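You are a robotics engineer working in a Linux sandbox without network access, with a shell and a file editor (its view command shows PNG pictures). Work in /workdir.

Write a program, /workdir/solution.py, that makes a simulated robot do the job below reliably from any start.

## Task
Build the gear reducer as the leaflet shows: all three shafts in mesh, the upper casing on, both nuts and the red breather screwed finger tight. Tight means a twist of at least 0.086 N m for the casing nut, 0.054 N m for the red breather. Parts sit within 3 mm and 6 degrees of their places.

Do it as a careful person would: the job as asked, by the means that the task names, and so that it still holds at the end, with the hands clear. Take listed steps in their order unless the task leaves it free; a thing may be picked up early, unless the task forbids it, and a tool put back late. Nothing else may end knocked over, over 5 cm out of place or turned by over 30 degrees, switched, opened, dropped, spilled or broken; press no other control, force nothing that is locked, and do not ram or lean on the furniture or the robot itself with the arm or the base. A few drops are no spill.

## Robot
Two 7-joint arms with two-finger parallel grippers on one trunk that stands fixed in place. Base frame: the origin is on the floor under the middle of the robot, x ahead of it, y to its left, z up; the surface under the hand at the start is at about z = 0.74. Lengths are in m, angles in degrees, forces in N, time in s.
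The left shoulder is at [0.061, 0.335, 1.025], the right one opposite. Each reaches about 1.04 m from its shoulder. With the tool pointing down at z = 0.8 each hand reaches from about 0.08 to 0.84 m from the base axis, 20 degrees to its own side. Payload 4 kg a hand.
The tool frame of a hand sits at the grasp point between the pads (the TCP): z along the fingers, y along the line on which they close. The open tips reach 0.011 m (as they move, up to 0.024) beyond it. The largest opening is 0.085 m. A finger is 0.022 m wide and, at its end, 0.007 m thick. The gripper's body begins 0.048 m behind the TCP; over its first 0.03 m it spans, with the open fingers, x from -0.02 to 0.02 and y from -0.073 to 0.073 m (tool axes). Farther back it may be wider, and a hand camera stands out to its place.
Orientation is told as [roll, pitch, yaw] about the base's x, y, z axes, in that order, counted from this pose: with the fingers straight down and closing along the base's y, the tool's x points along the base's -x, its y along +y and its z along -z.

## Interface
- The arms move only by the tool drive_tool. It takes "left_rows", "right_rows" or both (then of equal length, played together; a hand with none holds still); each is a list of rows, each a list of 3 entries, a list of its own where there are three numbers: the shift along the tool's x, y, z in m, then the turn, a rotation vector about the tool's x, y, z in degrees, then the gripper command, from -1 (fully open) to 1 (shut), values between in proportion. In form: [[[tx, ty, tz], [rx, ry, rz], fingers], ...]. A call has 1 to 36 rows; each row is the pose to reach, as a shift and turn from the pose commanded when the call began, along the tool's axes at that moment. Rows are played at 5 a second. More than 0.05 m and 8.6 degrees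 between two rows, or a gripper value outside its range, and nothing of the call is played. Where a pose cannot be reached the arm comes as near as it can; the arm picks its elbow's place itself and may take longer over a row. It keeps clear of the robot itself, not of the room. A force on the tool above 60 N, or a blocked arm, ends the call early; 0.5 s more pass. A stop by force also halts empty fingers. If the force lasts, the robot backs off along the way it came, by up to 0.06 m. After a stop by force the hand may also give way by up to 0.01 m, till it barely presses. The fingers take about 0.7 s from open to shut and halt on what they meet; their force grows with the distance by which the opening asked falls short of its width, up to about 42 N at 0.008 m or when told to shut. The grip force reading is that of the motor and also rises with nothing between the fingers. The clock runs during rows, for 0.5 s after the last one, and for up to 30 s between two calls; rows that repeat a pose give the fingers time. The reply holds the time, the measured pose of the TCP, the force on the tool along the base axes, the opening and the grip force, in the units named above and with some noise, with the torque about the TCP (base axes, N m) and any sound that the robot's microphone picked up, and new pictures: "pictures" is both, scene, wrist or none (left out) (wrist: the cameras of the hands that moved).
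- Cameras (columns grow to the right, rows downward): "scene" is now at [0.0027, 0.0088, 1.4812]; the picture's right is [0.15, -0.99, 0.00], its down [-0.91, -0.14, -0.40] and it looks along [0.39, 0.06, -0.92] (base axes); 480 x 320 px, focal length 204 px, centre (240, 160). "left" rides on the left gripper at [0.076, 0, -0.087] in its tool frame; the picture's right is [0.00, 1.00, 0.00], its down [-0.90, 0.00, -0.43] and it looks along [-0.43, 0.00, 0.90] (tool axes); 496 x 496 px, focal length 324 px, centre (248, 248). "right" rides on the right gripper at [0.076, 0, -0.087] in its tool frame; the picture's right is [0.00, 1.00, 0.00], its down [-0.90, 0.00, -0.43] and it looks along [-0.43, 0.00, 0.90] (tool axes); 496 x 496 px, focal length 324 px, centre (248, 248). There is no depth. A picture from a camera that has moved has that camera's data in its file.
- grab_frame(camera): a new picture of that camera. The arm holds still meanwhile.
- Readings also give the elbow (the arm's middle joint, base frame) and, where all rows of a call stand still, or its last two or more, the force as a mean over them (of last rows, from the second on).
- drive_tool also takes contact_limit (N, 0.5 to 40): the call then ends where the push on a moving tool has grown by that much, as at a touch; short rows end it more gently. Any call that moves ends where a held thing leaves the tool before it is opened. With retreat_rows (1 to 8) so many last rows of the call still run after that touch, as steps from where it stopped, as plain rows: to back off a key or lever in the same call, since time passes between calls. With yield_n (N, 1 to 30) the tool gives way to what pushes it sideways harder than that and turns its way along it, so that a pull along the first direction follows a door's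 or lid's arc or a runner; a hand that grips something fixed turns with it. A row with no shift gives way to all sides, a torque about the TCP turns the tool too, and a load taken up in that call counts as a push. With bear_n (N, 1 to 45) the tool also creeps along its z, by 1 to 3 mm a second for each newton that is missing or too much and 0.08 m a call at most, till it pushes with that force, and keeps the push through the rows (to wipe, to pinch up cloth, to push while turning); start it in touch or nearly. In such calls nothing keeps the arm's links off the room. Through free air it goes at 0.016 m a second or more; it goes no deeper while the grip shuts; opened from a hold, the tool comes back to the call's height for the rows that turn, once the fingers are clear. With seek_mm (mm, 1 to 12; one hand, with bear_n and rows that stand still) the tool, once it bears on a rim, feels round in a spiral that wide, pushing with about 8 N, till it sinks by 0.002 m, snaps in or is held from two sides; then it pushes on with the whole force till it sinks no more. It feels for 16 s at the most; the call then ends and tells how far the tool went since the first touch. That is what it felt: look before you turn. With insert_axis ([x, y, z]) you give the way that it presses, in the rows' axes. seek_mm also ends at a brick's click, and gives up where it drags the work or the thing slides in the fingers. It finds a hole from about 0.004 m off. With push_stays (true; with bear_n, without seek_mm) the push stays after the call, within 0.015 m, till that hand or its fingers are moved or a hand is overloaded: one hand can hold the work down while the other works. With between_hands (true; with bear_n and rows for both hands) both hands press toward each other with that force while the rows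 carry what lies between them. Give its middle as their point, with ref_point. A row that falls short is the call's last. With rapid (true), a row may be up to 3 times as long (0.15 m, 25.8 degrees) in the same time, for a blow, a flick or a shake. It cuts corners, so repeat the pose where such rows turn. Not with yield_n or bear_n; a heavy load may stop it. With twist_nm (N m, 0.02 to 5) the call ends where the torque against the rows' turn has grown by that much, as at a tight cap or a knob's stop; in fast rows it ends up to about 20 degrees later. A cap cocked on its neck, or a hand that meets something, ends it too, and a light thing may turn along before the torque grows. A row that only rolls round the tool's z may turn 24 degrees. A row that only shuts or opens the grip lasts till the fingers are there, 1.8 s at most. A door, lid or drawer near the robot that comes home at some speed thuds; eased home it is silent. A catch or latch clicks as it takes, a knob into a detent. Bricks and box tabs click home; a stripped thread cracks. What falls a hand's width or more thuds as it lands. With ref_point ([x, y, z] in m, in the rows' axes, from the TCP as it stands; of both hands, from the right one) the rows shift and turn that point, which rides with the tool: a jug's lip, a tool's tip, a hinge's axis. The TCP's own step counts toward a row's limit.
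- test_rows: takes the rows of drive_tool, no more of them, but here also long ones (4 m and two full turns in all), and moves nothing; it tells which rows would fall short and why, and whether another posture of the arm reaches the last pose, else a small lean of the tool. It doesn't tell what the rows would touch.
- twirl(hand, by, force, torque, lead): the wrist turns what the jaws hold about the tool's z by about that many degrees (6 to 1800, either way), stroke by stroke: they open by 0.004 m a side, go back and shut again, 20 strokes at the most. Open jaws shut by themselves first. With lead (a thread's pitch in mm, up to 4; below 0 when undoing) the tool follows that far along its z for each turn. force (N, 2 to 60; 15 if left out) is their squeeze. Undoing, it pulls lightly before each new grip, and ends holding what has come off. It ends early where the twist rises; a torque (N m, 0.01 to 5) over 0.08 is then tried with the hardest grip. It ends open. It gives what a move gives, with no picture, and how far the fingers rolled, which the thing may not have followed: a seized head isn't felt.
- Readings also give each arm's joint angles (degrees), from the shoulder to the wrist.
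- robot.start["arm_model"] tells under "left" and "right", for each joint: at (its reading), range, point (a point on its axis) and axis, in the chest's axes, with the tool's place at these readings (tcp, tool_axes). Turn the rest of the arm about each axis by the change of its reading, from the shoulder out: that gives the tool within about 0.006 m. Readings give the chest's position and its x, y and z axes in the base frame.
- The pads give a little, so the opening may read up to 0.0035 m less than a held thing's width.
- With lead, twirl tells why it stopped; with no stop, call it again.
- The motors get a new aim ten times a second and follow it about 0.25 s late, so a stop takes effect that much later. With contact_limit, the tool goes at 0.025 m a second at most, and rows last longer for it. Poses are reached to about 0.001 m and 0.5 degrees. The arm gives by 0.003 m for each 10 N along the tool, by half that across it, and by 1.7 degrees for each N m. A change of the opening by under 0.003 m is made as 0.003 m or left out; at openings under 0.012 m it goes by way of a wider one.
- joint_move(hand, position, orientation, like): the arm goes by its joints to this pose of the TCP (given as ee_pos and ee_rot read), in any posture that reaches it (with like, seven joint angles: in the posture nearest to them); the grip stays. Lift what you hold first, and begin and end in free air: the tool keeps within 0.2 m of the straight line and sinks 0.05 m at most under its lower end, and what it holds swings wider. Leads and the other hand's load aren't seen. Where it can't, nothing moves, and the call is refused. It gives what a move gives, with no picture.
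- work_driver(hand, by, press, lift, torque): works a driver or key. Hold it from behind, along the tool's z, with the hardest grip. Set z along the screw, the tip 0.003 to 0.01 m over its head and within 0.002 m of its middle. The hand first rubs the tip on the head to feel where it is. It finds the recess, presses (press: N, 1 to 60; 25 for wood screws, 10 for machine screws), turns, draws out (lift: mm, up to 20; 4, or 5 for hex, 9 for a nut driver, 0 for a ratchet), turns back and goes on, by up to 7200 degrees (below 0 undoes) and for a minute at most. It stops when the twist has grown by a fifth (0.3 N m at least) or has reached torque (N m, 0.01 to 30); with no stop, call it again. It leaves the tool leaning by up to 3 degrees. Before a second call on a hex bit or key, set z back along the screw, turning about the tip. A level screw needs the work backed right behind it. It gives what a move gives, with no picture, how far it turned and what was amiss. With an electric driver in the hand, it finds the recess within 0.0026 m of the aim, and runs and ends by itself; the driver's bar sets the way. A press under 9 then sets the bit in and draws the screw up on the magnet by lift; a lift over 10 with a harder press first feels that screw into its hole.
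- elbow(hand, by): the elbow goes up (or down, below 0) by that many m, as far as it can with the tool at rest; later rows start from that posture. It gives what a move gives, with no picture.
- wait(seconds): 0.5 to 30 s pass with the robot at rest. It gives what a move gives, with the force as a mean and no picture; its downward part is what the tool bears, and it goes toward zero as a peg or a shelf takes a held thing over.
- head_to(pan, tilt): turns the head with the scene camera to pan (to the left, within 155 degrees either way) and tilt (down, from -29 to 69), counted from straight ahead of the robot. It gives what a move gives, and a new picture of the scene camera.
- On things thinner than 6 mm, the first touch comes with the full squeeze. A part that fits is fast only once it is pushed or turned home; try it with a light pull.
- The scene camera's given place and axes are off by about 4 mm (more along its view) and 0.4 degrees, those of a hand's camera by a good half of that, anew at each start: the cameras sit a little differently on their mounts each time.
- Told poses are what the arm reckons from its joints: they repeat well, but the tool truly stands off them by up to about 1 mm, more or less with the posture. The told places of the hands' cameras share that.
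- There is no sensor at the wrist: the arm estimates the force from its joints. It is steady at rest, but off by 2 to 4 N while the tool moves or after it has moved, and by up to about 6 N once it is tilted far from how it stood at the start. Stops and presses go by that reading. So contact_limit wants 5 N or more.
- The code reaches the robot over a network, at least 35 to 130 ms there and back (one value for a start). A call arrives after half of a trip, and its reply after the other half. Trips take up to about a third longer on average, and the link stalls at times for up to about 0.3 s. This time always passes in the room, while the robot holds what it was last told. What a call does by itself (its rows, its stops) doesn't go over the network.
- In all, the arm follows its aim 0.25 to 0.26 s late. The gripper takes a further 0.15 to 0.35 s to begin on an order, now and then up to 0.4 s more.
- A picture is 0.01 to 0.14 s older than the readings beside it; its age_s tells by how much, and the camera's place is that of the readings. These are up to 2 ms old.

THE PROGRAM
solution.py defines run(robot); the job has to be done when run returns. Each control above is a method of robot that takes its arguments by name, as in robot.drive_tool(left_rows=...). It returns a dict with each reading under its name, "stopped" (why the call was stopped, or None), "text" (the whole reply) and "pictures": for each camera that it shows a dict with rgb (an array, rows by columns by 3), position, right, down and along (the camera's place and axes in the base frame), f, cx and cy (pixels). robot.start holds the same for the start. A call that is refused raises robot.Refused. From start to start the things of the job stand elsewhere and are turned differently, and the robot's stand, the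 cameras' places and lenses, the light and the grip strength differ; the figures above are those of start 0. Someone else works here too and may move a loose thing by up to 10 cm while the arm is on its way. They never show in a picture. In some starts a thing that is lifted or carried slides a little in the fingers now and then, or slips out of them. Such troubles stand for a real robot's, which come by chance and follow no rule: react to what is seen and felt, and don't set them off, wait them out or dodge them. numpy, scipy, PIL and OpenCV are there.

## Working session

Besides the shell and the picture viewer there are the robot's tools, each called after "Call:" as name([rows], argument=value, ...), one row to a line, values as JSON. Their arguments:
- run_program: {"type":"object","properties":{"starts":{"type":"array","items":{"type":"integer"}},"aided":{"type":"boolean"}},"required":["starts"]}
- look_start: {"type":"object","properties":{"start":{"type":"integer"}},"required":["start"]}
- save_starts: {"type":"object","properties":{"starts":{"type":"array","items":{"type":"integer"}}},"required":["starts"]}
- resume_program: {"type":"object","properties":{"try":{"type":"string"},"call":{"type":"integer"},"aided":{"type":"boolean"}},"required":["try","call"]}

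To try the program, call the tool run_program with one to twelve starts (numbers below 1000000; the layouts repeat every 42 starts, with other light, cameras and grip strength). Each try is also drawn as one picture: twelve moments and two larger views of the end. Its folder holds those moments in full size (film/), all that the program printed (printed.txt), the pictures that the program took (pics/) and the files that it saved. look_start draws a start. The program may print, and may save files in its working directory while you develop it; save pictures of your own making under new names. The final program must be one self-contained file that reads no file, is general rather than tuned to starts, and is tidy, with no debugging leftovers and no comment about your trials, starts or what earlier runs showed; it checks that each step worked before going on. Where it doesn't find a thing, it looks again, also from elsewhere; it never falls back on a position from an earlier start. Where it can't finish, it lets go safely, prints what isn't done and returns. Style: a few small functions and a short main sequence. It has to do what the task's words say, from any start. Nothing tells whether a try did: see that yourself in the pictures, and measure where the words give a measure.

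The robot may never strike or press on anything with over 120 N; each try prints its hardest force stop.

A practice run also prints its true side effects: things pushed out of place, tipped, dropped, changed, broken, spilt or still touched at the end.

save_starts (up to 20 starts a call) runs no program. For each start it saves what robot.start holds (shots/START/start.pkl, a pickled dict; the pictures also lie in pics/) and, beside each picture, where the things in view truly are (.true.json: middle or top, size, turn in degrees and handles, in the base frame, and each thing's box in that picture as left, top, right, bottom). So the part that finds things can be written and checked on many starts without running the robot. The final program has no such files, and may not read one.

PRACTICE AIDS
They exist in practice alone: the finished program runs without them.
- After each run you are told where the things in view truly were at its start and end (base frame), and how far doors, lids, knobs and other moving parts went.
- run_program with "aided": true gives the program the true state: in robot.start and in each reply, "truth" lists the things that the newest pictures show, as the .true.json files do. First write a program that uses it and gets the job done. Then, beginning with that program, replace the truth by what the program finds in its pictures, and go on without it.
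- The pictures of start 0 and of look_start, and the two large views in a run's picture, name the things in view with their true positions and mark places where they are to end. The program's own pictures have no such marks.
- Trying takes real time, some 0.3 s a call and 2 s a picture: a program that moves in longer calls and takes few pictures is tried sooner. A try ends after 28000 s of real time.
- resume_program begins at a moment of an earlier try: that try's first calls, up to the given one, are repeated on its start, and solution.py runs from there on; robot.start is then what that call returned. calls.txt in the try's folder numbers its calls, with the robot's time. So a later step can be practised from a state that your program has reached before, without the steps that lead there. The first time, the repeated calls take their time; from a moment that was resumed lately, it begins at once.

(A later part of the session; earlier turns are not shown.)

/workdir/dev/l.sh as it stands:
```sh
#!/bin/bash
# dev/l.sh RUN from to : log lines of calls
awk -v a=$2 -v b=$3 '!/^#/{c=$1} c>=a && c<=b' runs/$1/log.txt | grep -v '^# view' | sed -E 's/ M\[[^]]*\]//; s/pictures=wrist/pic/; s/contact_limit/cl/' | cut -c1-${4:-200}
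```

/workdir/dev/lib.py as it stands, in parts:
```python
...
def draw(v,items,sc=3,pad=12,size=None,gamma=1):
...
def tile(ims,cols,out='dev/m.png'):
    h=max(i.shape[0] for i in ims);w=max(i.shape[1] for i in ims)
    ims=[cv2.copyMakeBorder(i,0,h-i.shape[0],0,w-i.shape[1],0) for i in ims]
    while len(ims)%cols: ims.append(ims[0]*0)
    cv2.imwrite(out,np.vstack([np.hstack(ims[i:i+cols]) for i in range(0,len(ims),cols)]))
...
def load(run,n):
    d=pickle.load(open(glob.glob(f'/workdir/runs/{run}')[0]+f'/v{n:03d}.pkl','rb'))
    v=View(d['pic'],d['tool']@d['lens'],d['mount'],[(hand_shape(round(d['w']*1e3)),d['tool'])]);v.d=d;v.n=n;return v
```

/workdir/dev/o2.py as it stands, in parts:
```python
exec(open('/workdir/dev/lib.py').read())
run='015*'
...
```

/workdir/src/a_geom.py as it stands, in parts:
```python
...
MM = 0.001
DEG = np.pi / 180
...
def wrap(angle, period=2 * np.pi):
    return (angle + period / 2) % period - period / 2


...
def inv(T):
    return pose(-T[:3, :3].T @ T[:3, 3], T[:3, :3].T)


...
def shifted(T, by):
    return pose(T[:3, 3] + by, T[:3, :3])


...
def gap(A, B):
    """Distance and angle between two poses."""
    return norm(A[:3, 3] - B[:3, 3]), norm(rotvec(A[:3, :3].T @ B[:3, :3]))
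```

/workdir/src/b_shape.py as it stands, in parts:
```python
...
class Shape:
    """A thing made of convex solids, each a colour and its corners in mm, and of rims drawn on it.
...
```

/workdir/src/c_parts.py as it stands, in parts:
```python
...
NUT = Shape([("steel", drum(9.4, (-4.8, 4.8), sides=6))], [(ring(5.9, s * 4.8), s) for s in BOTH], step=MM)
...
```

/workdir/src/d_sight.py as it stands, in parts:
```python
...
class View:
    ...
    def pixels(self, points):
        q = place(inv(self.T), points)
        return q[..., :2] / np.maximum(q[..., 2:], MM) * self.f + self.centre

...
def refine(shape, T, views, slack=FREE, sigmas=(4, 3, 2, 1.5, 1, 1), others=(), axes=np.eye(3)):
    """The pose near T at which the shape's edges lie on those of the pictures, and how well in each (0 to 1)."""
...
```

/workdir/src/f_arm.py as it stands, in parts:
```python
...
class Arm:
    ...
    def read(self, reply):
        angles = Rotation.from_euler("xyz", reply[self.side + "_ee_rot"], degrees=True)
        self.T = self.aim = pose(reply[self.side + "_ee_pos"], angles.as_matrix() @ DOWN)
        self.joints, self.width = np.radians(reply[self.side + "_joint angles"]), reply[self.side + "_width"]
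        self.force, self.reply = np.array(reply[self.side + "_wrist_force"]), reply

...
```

```bash
cd /workdir && dev/l.sh 016_start6 160 192 230; dev/l.sh 016_start6 465 480; dev/l.sh 016_start6 718 728 250
```

```text
160 359.1 r D 1 pic p[706.2 -83.5 812.0] r[0.3 -0.1 44.0] F[-0.8 -0.1 -0.7] w84.8 g0.0 q[29.0 68.0 31.0 38.0 -29.0 80.0 -146.0]   
# reach_for NUT v[59] [705.7, -83.1, 744.8] z[0.002, 0.002, 1.0] x[0.748, 0.664, -0.003] moved [0.0, 0.4, -0.0] [-0.1, 0.1, -2.1] s[0.71]
161 361.1 r D 3 p[706.0 -83.8 811.5] r[0.0 0.1 44.0] F[-0.2 0.3 -0.9] w28.1 g0.0 q[29.0 68.0 31.0 38.0 -29.0 80.0 -146.0]   
162 362.1 r D 2 p[705.6 -83.4 786.3] r[0.0 0.1 41.6] F[0.7 0.2 -0.7] w28.1 g0.0 q[30.0 69.0 31.0 39.0 -30.0 77.0 -148.0]   
163 364.1 r D 7 cl=10 p[706.2 -83.2 766.9] r[0.0 0.1 41.6] F[1.0 1.3 0.1] w28.1 g0.0 q[30.0 70.0 31.0 40.0 -30.0 75.0 -148.0]   
164 365.9 r D 3 p[706.3 -83.3 766.8] r[0.0 0.1 41.6] F[1.0 1.1 0.1] w17.3 g23.5 q[30.0 70.0 31.0 40.0 -30.0 75.0 -148.0]   
165 367.4 r D 4 p[706.9 -83.4 786.2] r[0.0 0.1 41.6] F[-0.7 -0.4 -0.9] w17.3 g23.8 q[29.0 69.0 31.0 39.0 -30.0 77.0 -148.0]   
166 368.2 r D 1 pic p[706.8 -83.2 786.3] r[0.0 0.1 41.6] F[-0.7 -0.3 -0.8] w17.3 g23.9 q[29.0 69.0 31.0 39.0 -30.0 77.0 -148.0]   
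# check_load NUT v[60] [706.4, -83.5, 765.4] z[0.019, 0.021, 1.0] x[0.75, 0.661, -0.028] moved [0.2, -0.5, 1.1] [-1.1, 0.9, -0.2] s[0.77]
167 373.5 r D 22 p[625.1 -34.7 862.8] r[0.2 0.0 -159.1] F[0.7 1.1 -0.2] w17.3 g24.3 q[29.0 54.0 3.0 55.0 -2.0 72.0 -5.0]   
168 376.7 r D 13 p[580.0 -7.6 872.4] r[-0.1 0.2 -71.2] F[-0.7 -0.1 -0.2] w16.7 g23.5 q[24.0 51.0 -18.0 62.0 14.0 69.0 69.0]   
169 377.5 r D 1 pic p[580.0 -7.7 872.4] r[-0.1 0.2 -71.3] F[-0.6 -0.1 -0.2] w16.7 g24.2 q[24.0 51.0 -18.0 62.0 14.0 69.0 68.0]   
# check_load NUT v[61] [579.7, -7.3, 853.2] z[0.028, -0.063, 0.998] x[0.322, -0.944, -0.069] moved [-0.1, -0.1, 1.7] [2.1, 0.8, 0.3] s[0.43]
# aim UPPER v[61] [580.7, 92.0, 794.3] z[0.0, -0.0, 1.0] x[-0.0, -1.0, -0.0] moved [0.2, 0.1, -0.0] [0.0, 0.0, 0.1] s[0.56]
170 379.3 r D 6 p[580.9 -8.3 853.6] r[0.3 0.1 -71.3] F[-0.2 -0.4 -0.7] w16.7 g24.1 q[24.0 52.0 -17.0 64.0 15.0 66.0 68.0]   
171 381.1 r D 6 cl=7 p[580.4 -8.5 849.1] r[0.2 0.0 -71.2] F[-2.8 -1.6 4.8] w16.7 g24.0 q[24.0 52.0 -17.0 64.0 15.0 66.0 68.0]   
# touch -0.41408814674026573
172 385.8 r D 16 bear_n=5 p[579.8 -7.7 848.3] r[0.2 -0.1 139.0] F[-3.4 -0.5 4.5] w16.7 g23.7 q[40.0 52.0 17.0 64.0 -15.0 67.0 -64.0]   
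# turned -1.2140881467401776
173 388.3 r D 7 cl=6 p[579.8 -7.8 848.3] r[0.2 -0.1 138.9] F[-1.5 0.7 -1.5] w16.7 g24.0 q[40.0 52.0 17.0 64.0 -15.0 66.0 -64.0] STOP stopped in row 7 (right hand): the force on the tool changed by as much as was asked; the command
# pull 6.000833275471004
174 389.3 r D 2 p[579.8 -7.7 848.3] r[0.2 -0.2 139.0] F[-2.8 0.2 -0.3] w16.7 g24.0 q[40.0 52.0 17.0 64.0 -15.0 67.0 -64.0]   
175 446.6 r twirl hand=right by=720 lead=1.5 torque=0.25 force=20 p[580.3 -7.8 844.8] r[0.7 -0.3 138.4] F[0.3 1.0 0.3] w26.5 g0.1 q[37.0 52.0 12.0 63.0 -10.0 66.0 -67.0]  720.0 
176 447.6 r D 2 p[579.8 -6.8 845.0] r[0.3 0.1 138.4] F[-0.1 -1.0 -0.8] w26.5 g0.1 q[38.0 52.0 12.0 64.0 -10.0 66.0 -67.0]   
177 506.5 r twirl hand=right by=720 lead=1.5 torque=0.25 force=20 p[580.2 -8.0 841.5] r[0.1 -0.5 137.9] F[-0.3 1.0 0.1] w26.5 g0.0 q[36.0 52.0 11.0 64.0 -10.0 65.0 -68.0]  720.0 
178 507.5 r D 2 p[580.2 -7.8 841.7] r[0.1 0.2 137.9] F[-1.4 0.0 0.3] w26.5 g0.0 q[37.0 51.0 11.0 65.0 -9.0 65.0 -68.0]   
179 547.2 r twirl hand=right by=720 lead=1.5 torque=0.25 force=20 p[578.6 -8.1 841.4] r[0.5 0.3 -176.0] F[0.0 1.0 0.0] w26.5 g0.1 q[32.0 51.0 0.0 65.0 1.0 64.0 -28.0] STOP the twist at the wrist rose to the torque asked for 355.0 
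180 548.2 r D 2 p[580.0 -7.8 841.6] r[0.0 -0.2 -176.0] F[-0.9 -0.2 -0.4] w26.5 g0.0 q[31.0 52.0 -0.0 64.0 0.0 64.0 -28.0]   
181 555.2 r twirl hand=right by=60 lead=1.5 torque=0.25 force=20 p[579.6 -7.5 841.6] r[0.0 0.0 124.1] F[-1.4 -0.3 -0.7] w26.5 g0.0 q[38.0 52.0 14.0 65.0 -12.0 65.0 -80.0]  60.0 
182 556.1 r D 2 p[580.6 -8.4 841.3] r[0.0 0.0 124.1] F[-1.2 0.5 0.5] w26.5 g0.1 q[38.0 52.0 14.0 65.0 -12.0 65.0 -80.0]   
183 577.4 r twirl hand=right by=720 lead=1.5 torque=0.25 force=20 p[580.3 -7.9 840.8] r[0.0 -0.2 63.2] F[-1.4 -0.1 0.0] w26.5 g0.0 q[44.0 53.0 28.0 66.0 -24.0 67.0 -134.0] STOP the twist at the wrist rose to the torque asked for 6
184 578.4 r D 2 p[580.3 -7.9 840.9] r[0.0 -0.2 63.2] F[-1.4 -0.1 0.0] w26.5 g0.0 q[44.0 53.0 28.0 66.0 -24.0 67.0 -134.0]   
185 592.9 r twirl hand=right by=60 lead=1.5 torque=0.25 force=20 p[580.0 -7.9 840.5] r[-0.1 -0.3 64.0] F[-0.8 -0.2 -0.1] w26.5 g0.1 q[44.0 53.0 28.0 66.0 -24.0 66.0 -133.0]  60.0 
186 593.9 r D 2 p[580.0 -7.9 840.6] r[-0.1 -0.3 64.0] F[-0.8 -0.2 -0.1] w26.5 g0.1 q[44.0 53.0 28.0 66.0 -24.0 66.0 -133.0]   
187 614.1 r twirl hand=right by=720 lead=1.5 torque=0.25 force=20 p[580.1 -8.2 840.7] r[0.1 -0.4 -117.2] F[-0.6 0.5 -0.6] w26.5 g0.1 q[25.0 53.0 -14.0 64.0 13.0 65.0 23.0] STOP the twist at the wrist rose to the torque asked for 2
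188 615.1 r D 2 p[580.1 -8.3 840.6] r[-0.1 0.1 -117.2] F[-0.4 -0.1 0.1] w26.5 g0.0 q[25.0 52.0 -14.0 64.0 12.0 65.0 24.0]   
189 622.4 r twirl hand=right by=60 lead=1.5 torque=0.25 force=20 p[579.8 -8.2 840.5] r[-0.1 -0.2 -177.4] F[-0.1 -0.9 0.2] w26.5 g0.1 q[32.0 51.0 0.0 64.0 -0.0 64.0 -29.0]  60.0 
190 623.4 r D 2 p[579.6 -7.1 840.7] r[-0.1 0.3 -177.4] F[0.5 -0.8 -0.4] w26.5 g0.0 q[32.0 51.0 0.0 65.0 0.0 64.0 -29.0]   
191 634.9 r twirl hand=right by=720 lead=1.5 torque=0.25 force=20 p[580.0 -7.9 840.9] r[0.0 0.3 -179.4] F[-0.5 0.1 0.2] w26.5 g0.0 q[32.0 51.0 1.0 65.0 -0.0 64.0 -31.0] STOP the twist at the wrist rose to the torque asked for 1.0 
192 635.9 r D 2 p[580.0 -7.9 840.9] r[0.0 0.3 -179.4] F[-0.5 0.1 0.2] w26.5 g0.1 q[32.0 51.0 1.0 65.0 -0.0 64.0 -31.0]   
# MISHAP the casing nut does not get tight
465 1824.3 r D 1 pic p[579.7 -5.9 915.1] r[0.1 5.2 -89.9] F[1.3 0.6 0.0] w84.8 g0.1 q[21.0 47.0 -18.0 62.0 10.0 70.0 53.0]   
# settle casing nut v[146, 147] [580.1, -8.2, 820.5] z[0.0, 0.0, 1.0] x[-0.605, -0.796, 0.0] moved [0.2, -0.9, -0.4] s[0.77, 0.68]
# seated [0.1, -0.2, -0.9] z[-0.0, 0.0, 1.0] x[0.798, -0.603, 0.0]
# DONE 6 call 465 cpu 81
# STEP 7 screw_nut ['casing nut', -100]
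466 1828.4 r D 17 p[452.6 -252.1 837.4] r[3.8 19.1 1.7] F[1.0 0.8 0.0] w84.8 g0.1 q[-19.0 49.0 -45.0 92.0 24.0 69.0 149.0]   
467 1829.2 r D 1 pic p[452.6 -252.0 837.3] r[3.8 19.1 1.7] F[1.0 0.8 0.1] w84.8 g0.1 q[-19.0 49.0 -45.0 92.0 24.0 69.0 149.0]   
468 1833.3 r D 17 p[431.7 -245.4 840.1] r[0.1 4.8 -89.8] F[-0.3 -1.1 0.1] w84.8 g0.0 q[-7.0 29.0 -21.0 116.0 9.0 36.0 71.0]   
469 1834.1 r D 1 pic p[431.7 -245.5 840.0] r[0.1 4.8 -89.8] F[-0.3 -1.1 0.1] w84.8 g0.0 q[-7.0 29.0 -21.0 116.0 9.0 36.0 71.0]   
# settle casing nut v[148, 149] [431.2, -247.4, 744.8] z[-0.0, -0.0, 1.0] x[0.472, 0.881, 0.0] moved [-0.1, -0.1, -0.0] s[0.53, 0.52]
# plan casing nut left grip [431.2, -247.4, 766.7] z[0.0, 0.0, -1.0] x[0.472, 0.881, 0.0] to [580.8, 191.9, 852.3] z[0.0, 0.0, -1.0] x[-0.003, -1.0, -0.0]
470 1837.9 r D 15 p[348.9 -620.0 980.2] r[-0.1 0.2 -90.1] F[0.7 0.5 -0.1] w84.8 g0.1 q[-56.0 18.0 -14.0 98.0 5.0 65.0 130.0]   
471 1844.5 l D 29 p[431.3 -247.9 810.0] r[-0.2 -0.1 -118.2] F[1.0 -0.4 0.4] w85.3 g0.0 q[63.0 66.0 18.0 40.0 -18.0 76.0 -112.0]   
472 1845.3 l D 1 pic p[431.5 -247.8 810.4] r[-0.1 -0.1 -118.2] F[0.9 -0.4 0.4] w85.3 g0.0 q[63.0 66.0 18.0 40.0 -17.0 76.0 -112.0]   
# reach_for NUT v[150] [431.1, -247.8, 744.7] z[0.0, 0.0, 1.0] x[0.447, 0.895, -0.0] moved [-0.1, -0.4, -0.1] [-0.0, 0.0, 1.6] s[0.44]
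473 1847.3 l D 3 p[431.5 -247.8 810.5] r[-0.1 -0.1 -118.2] F[1.0 -0.5 0.6] w28.4 g0.0 q[63.0 66.0 18.0 40.0 -17.0 76.0 -112.0]   
474 1848.3 l D 2 p[430.9 -247.2 785.6] r[-0.1 -0.1 -116.7] F[0.9 -1.3 0.1] w28.4 g0.1 q[63.0 67.0 18.0 41.0 -18.0 74.0 -113.0]   
475 1850.4 l D 7 cl=10 p[431.6 -247.4 766.4] r[-0.1 -0.1 -116.7] F[0.7 -1.7 0.5] w28.4 g0.0 q[63.0 68.0 18.0 42.0 -18.0 72.0 -113.0]   
476 1852.0 l D 3 p[430.9 -248.1 766.7] r[0.2 0.1 -116.3] F[0.5 -1.8 0.7] w17.3 g23.9 q[63.0 68.0 18.0 42.0 -18.0 71.0 -114.0]   
477 1853.4 l D 4 p[431.2 -248.1 786.9] r[0.1 0.1 -116.3] F[0.7 -0.6 -2.1] w17.3 g23.2 q[63.0 67.0 19.0 41.0 -18.0 74.0 -114.0]   
478 1854.2 l D 1 pic p[431.1 -248.0 786.5] r[0.1 0.1 -116.3] F[0.9 -0.6 -2.1] w17.3 g23.5 q[63.0 67.0 19.0 41.0 -18.0 74.0 -114.0]   
# check_load NUT v[151] [430.4, -249.5, 760.8] z[-0.021, 0.007, 1.0] x[0.445, 0.895, 0.003] moved [-0.9, -1.8, -3.7] [-0.4, -1.3, 0.1] s[0.27]
# MISHAP the casing nut has shifted in the fingers
479 1855.4 l wait seconds=0.5 p[431.1 -248.0 786.6] r[0.1 0.1 -116.3] F[0.8 -0.6 -2.1] w17.3 g24.6 q[63.0 67.0 19.0 41.0 -18.0 74.0 -114.0]   
480 1856.8 l D 4 p[430.9 -248.0 791.8] r[0.1 0.1 -116.3] F[0.6 0.1 -2.0] w17.3 g23.4 q[63.0 67.0 19.0 41.0 -18.0 74.0 -114.0]   
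718 2399.6 l D 1 pic p[433.3 -248.9 787.8] r[0.1 0.0 -123.5] F[-0.1 -2.4 -2.0] w16.7 g23.4 q[63.0 68.0 21.0 40.0 -20.0 74.0 -106.0]   
# check_load NUT v[239] [432.4, -249.7, 764.3] z[0.007, 0.018, 1.0] x[0.996, -0.088, -0.005] moved [0.1, -1.2, -0.7] [-1.0, 0.4, -1.7] s[0.26]
# MISHAP the casing nut has shifted in the fingers
719 2400.8 l wait seconds=0.5 p[433.3 -249.0 787.9] r[0.1 0.0 -123.5] F[-0.1 -2.4 -2.0] w16.7 g23.9 q[63.0 68.0 21.0 40.0 -20.0 74.0 -106.0]   
720 2402.2 l D 4 p[431.0 -248.7 792.0] r[0.1 0.0 -123.5] F[0.6 -0.5 -1.5] w16.7 g23.6 q[64.0 67.0 21.0 41.0 -20.0 75.0 -106.0]   
721 2406.0 l D 15 cl=7 p[431.6 -249.1 767.7] r[0.1 0.0 -123.5] F[-0.9 -1.6 0.3] w16.7 g23.6 q[64.0 69.0 21.0 42.0 -20.0 72.0 -106.0] STOP stopped in row 15 (left hand): the force on the tool changed by as much as was asked; the commanded pose now lie
722 2407.2 l D 3 cl=7 p[431.9 -249.1 767.7] r[0.2 -0.1 -123.0] F[-1.5 -1.4 6.0] w16.7 g23.5 q[64.0 69.0 21.0 42.0 -20.0 72.0 -106.0]   
723 2409.4 l D 3 p[431.8 -248.9 767.7] r[0.0 0.0 -123.0] F[-0.7 -2.2 0.0] w27.3 g0.0 q[64.0 69.0 21.0 42.0 -20.0 72.0 -106.0]   
724 2411.0 l D 5 p[431.4 -248.6 807.2] r[0.1 0.0 -123.0] F[-1.3 -1.3 0.4] w27.3 g0.1 q[63.0 66.0 21.0 40.0 -20.0 76.0 -107.0]   
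725 2412.6 l D 3 p[431.3 -248.6 807.3] r[0.0 0.0 -123.0] F[-1.4 -1.3 0.3] w38.3 g0.1 q[63.0 66.0 21.0 40.0 -20.0 76.0 -107.0]   
726 2414.3 l D 5 p[431.5 -248.5 852.4] r[0.1 0.0 -123.0] F[0.0 -2.6 0.1] w38.3 g0.1 q[63.0 64.0 21.0 36.0 -19.0 82.0 -107.0]   
# MISHAP the left arm did not get where it was sent
# GIVEN UP 7 call 726 cpu 81
727 2415.4 l wait seconds=0.5 p[431.6 -248.4 852.3] r[0.0 0.0 -123.0] F[0.1 -2.5 0.1] w38.3 g0.1 q[63.0 64.0 21.0 36.0 -19.0 82.0 -107.0]   
728 2416.8 l D 3 p[431.6 -248.3 852.3] r[-0.4 -0.2 -123.0] F[-0.1 -2.6 0.3] w49.1 g0.1 q[63.0 64.0 21.0 35.0 -20.0 83.0 -107.0]   
```

```bash
cd /workdir && grep -h "check_load NUT" runs/016_start{6,25,28,12,1}/log.txt | awk '{print $4, $(NF)}' | tr '\n' ' '; grep -h "STOP" runs/016_start6/log.txt | head -1 | cut -c150-; cat > dev/o1.py <<'E'
exec(open('/workdir/dev/lib.py').read())
import re
ims=[]
for run in ('016_start6','016_start25','016_start28','016_start12','016_start1'):
  L=[l for l in open(f'runs/{run}/log.txt') if 'check_load NUT' in l]
  for l in (L[:4] if run!='016_start25' else L[:2]+L[3:5]):
    n=int(re.search(r'v\[(\d+)',l).group(1))
    v=load(run,n)
    T=v.d['tool']@v.d['load'][1]
    c=v.pixels(T[:3,3]).astype(int)
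    im=cv2.resize(v.rgb[c[1]-45:c[1]+45,c[0]-45:c[0]+45,::-1],None,fx=3.4,fy=3.4,interpolation=cv2.INTER_CUBIC)
    cv2.putText(im,run[9:]+' '+str(n)+' '+l.split()[-1],(3,16),0,0.5,(0,255,255),1)
    ims.append(im)
tile(ims,4)
E
python3 dev/o1.py
```

```text
v[60] s[0.77] v[61] s[0.43] v[151] s[0.27] v[173] s[0.27] v[195] s[0.27] v[217] s[0.26] v[239] s[0.26] v[60] s[0.26] v[82] s[0.73] v[83] s[0.34] v[88] s[0.26] v[109] s[0.26] v[130] s[0.29] v[151] s[0.27] v[172] s[0.31] v[173] s[0.34] v[82] s[0.7] v[83] s[0.42] v[88] s[0.46] v[89] s[0.43] v[65] s[0.71] v[66] s[0.43] v[72] s[0.76] v[73] s[0.46] v[151] s[0.67] v[152] s[0.47] v[158] s[0.54] v[159] s[0.46] .0 -64.0] STOP stopped in row 7 (right hand): the force on the tool changed by as much as was asked; the commanded pose now lies on the row's lin  
```

View /workdir/dev/m.png

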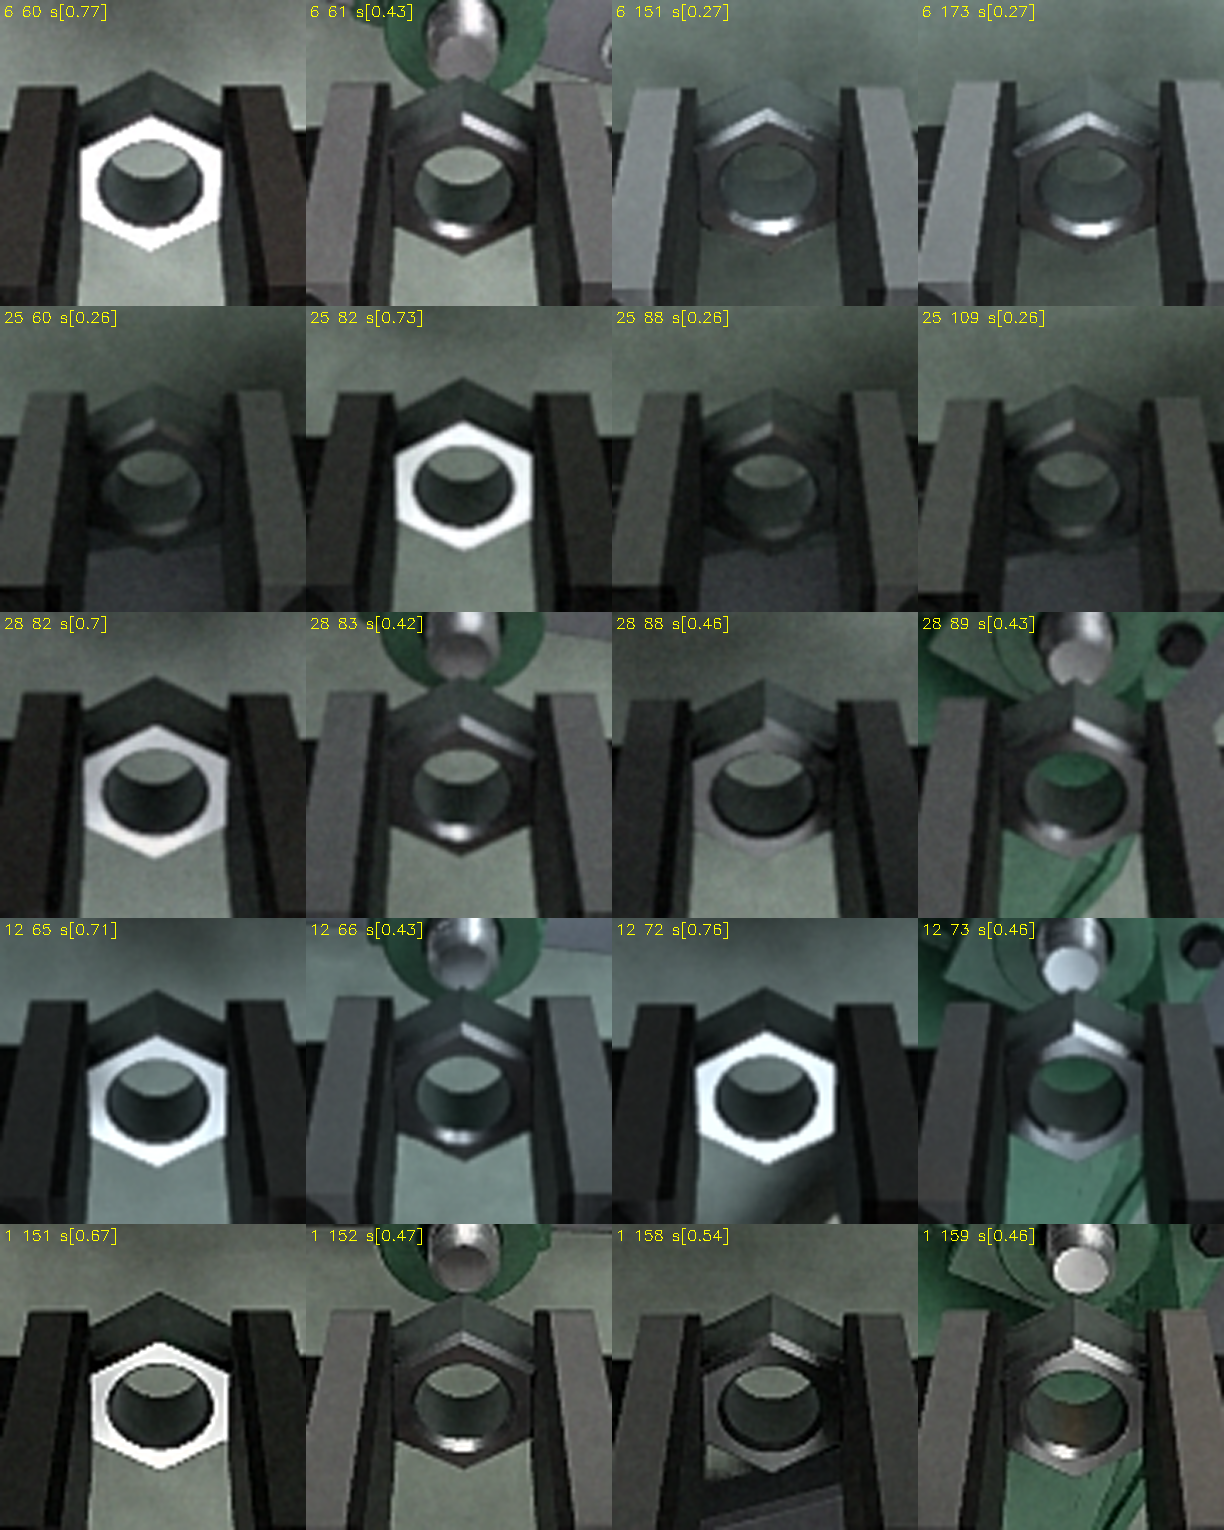

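```bash
cd /workdir && cat > dev/o3.py <<'E'
exec(open('/workdir/dev/lib.py').read())
import re
def nut(bore=5.2,ch=5.9,ring_=True):
    a=np.arange(25)*15*DEG
    out=8.14/np.cos(wrap(a-30*DEG,60*DEG))
    solids=[("steel",np.array([(r*np.cos(t),r*np.sin(t),z) for t,o in zip(a[k:k+2],out[k:k+2]) for r,h in ((o,4.8),(ch,4.8),(bore,4.8-(ch-bore))) for z in (-h,h)])) for k in range(24)]
    return Shape(solids,step=MM)
cases=[]
for run in ('016_start6','016_start25','016_start28','016_start12','016_start1','016_start3'):
  prior=None
  for l in open(f'runs/{run}/log.txt'):
    if 'reach_for NUT' in l: prior=None
    if 'check_load NUT' not in l: continue
    n=int(re.search(r'v\[(\d+)',l).group(1))
    v=load(run,n)
    if prior is None: prior=v.d['load'][1]
    cases.append((run,n,v,v.d['tool']@prior,v.d['tool']))
def test(name,shape,slack,gain=None):
    R=[]
    for run,n,v,T,tool in cases:
        if not hasattr(v,'s0'): v.s0=v.slopes
        v.slopes=v.s0
        if gain:
            g=np.clip(gain[0]/(cv2.GaussianBlur(v.rgb.astype(np.float32).mean(2),(0,0),6)+gain[1]),1,3)[...,None]
            v.slopes=[s*g for s in v.s0]
        U,s=refine(shape,T,[v],slack,(4,3,2,1.5,1,1),axes=tool[:3,:3])
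        d=(inv(tool)@U)[:3,3]-(inv(tool)@T)[:3,3]
        W,s2=refine(shape,shifted(T,tool[:3,0]*0.012),[v],slack,(4,3,2,1.5,1,1),axes=tool[:3,:3])
        R.append([*d*1e3,gap(U,T)[1]/DEG,s[0],s2[0]])
    R=np.array(R);print(name,'mean',R.mean(0).round(2),'sd',R.std(0).round(2),'min',R[:,4].min().round(2),'maxwrong',R[:,5].max().round(2))
    return R
F=(3,0.5,3,2,10,2);TI=(0.5,0.3,0.1,0.5,0.5,1)
N2=nut()
for nm,sh in (('old',NUT),('new',N2)):
  for sl in (F,TI):
    for g in (None,(130,10),(200,30)):
        test(f'{nm} {sl[0]} {g}',sh,sl,g)
tile([draw(v,[(N2,T)],size=300) for run,n,v,T,tool in cases[:12]],4)
E
python3 dev/o3.py
```

```text
old 3 None mean [-0.62 -0.    0.22  2.62  0.43  0.11] sd [0.9  0.38 1.36 1.28 0.17 0.05] min 0.25 maxwrong 0.22
old 3 (130, 10) mean [-0.45 -0.01 -0.15  2.75  0.51  0.13] sd [0.8  0.4  1.23 1.03 0.14 0.05] min 0.33 maxwrong 0.23
old 3 (200, 30) mean [-0.4  -0.   -0.24  2.73  0.52  0.14] sd [0.8  0.4  1.23 1.   0.14 0.05] min 0.35 maxwrong 0.23
old 0.5 None mean [-0.49 -0.03 -0.01  0.38  0.41  0.08] sd [0.38 0.3  0.01 0.16 0.17 0.04] min 0.21 maxwrong 0.19
old 0.5 (130, 10) mean [-0.5  -0.03 -0.01  0.44  0.49  0.1 ] sd [0.36 0.32 0.01 0.17 0.15 0.05] min 0.29 maxwrong 0.22
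old 0.5 (200, 30) mean [-0.52 -0.03 -0.02  0.44  0.5   0.11] sd [0.35 0.33 0.01 0.18 0.14 0.05] min 0.32 maxwrong 0.22
new 3 None mean [-0.54  0.   -0.18  1.63  0.47  0.12] sd [0.89 0.36 1.45 1.05 0.17 0.05] min 0.24 maxwrong 0.21
new 3 (130, 10) mean [-0.48  0.01 -0.33  1.68  0.55  0.13] sd [0.83 0.37 1.27 1.05 0.13 0.04] min 0.34 maxwrong 0.23
new 3 (200, 30) mean [-0.42  0.01 -0.41  1.68  0.56  0.13] sd [0.77 0.38 1.15 1.   0.13 0.04] min 0.37 maxwrong 0.23
new 0.5 None mean [-0.6  -0.03 -0.02  0.29  0.46  0.07] sd [0.44 0.3  0.02 0.16 0.17 0.03] min 0.22 maxwrong 0.14
new 0.5 (130, 10) mean [-0.63 -0.02 -0.02  0.33  0.53  0.1 ] sd [0.42 0.31 0.02 0.17 0.14 0.03] min 0.3 maxwrong 0.18
new 0.5 (200, 30) mean [-0.64 -0.02 -0.02  0.35  0.55  0.11] sd [0.41 0.32 0.02 0.17 0.14 0.03] min 0.33 maxwrong 0.18
```

View /workdir/dev/m.png

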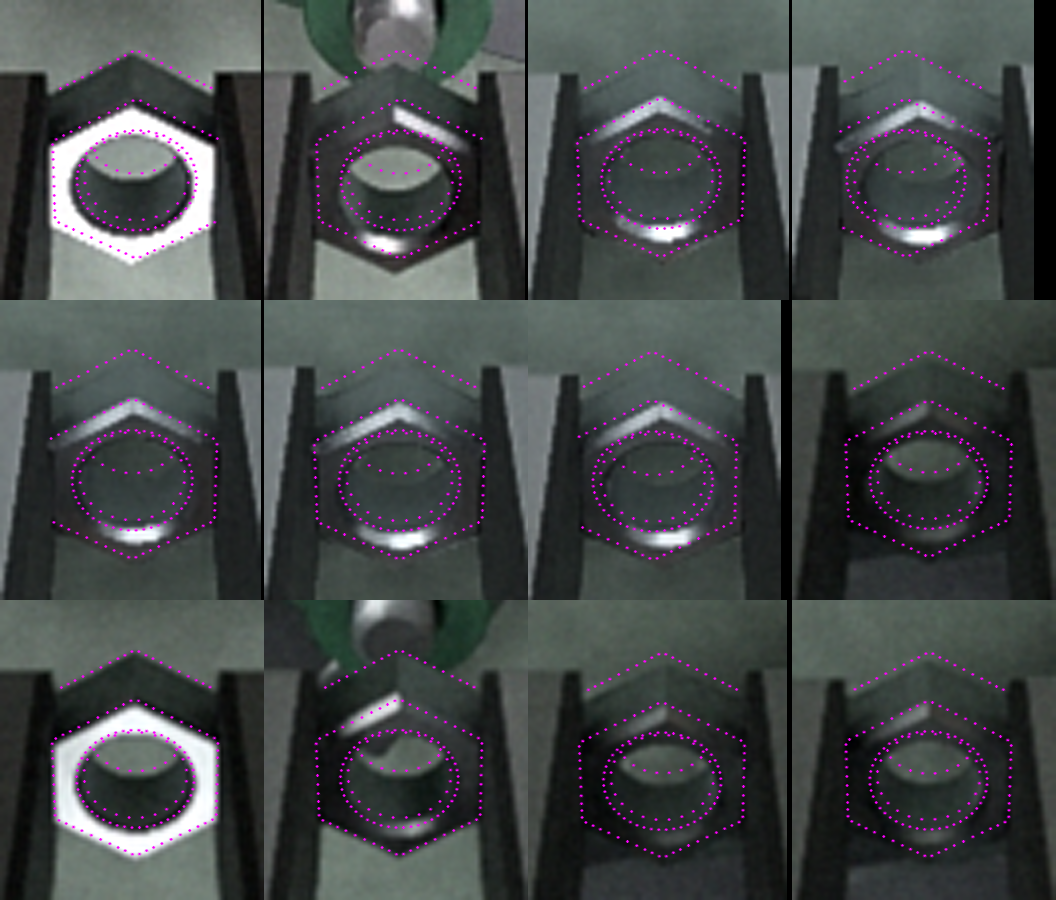

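```bash
cd /workdir && python3 - <<'E'
s=open('dev/o3.py').read()
s=s[:s.index('F=(3,0.5')]
s=s.replace('def nut(bore=5.2,ch=5.9,ring_=True):','def nut(bore=5.2,ch=5.9,H=4.8,af=8.14):').replace('out=8.14/','out=af/').replace('((o,4.8),(ch,4.8),(bore,4.8-(ch-bore)))','((o,H),(ch,H),(bore,H-(ch-bore)))')
s+='''
F=(3,0.5,3,1,1,2)
for p in [(5.2,5.9,4.8,8.14),(5.5,5.9,4.8,8.14),(5.8,5.9,4.8,8.14),(5.5,6.2,4.8,8.14),(5.5,5.9,4.5,8.14),(5.5,5.9,5.1,8.14),(5.5,5.9,4.8,8.0),(5.5,5.9,4.8,8.3),(5.5,6.2,4.8,8.4),(5.6,5.61,4.8,8.14)]:
    test(str(p),nut(*p),F,(200,30))
'''
open('dev/o4.py','w').write(s)
E
python3 dev/o4.py
```

```text
(5.2, 5.9, 4.8, 8.14) mean [-0.44 -0.01 -0.39  1.03  0.56  0.12] sd [0.7  0.38 1.11 0.51 0.13 0.03] min 0.36 maxwrong 0.17
(5.5, 5.9, 4.8, 8.14) mean [-0.83 -0.01  0.25  1.    0.57  0.12] sd [0.86 0.37 1.18 0.52 0.14 0.03] min 0.37 maxwrong 0.18
(5.8, 5.9, 4.8, 8.14) mean [-1.46 -0.02  1.21  1.    0.59  0.12] sd [1.48 0.39 1.9  0.58 0.15 0.03] min 0.36 maxwrong 0.2
(5.5, 6.2, 4.8, 8.14) mean [-1.04 -0.02  0.52  1.51  0.58  0.12] sd [0.81 0.36 1.46 0.45 0.16 0.03] min 0.35 maxwrong 0.17
(5.5, 5.9, 4.5, 8.14) mean [-0.12 -0.02 -0.78  1.33  0.56  0.12] sd [1.07 0.39 1.45 0.55 0.13 0.03] min 0.37 maxwrong 0.18
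(5.5, 5.9, 5.1, 8.14) mean [-1.5  -0.01  1.27  1.    0.57  0.12] sd [0.81 0.36 1.02 0.53 0.13 0.03] min 0.38 maxwrong 0.18
(5.5, 5.9, 4.8, 8.0) mean [-0.37 -0.02 -0.41  0.76  0.59  0.12] sd [1.03 0.39 1.41 0.31 0.15 0.03] min 0.37 maxwrong 0.2
(5.5, 5.9, 4.8, 8.3) mean [-1.49 -0.01  1.22  0.96  0.57  0.12] sd [0.77 0.36 0.98 0.42 0.11 0.03] min 0.4 maxwrong 0.18
(5.5, 6.2, 4.8, 8.4) mean [-2.01 -0.01  1.84  1.3   0.57  0.12] sd [0.5  0.37 0.93 0.42 0.14 0.03] min 0.35 maxwrong 0.18
(5.6, 5.61, 4.8, 8.14) mean [-0.48 -0.01 -0.14  1.29  0.58  0.13] sd [0.79 0.36 1.08 0.61 0.1  0.03] min 0.41 maxwrong 0.18
```

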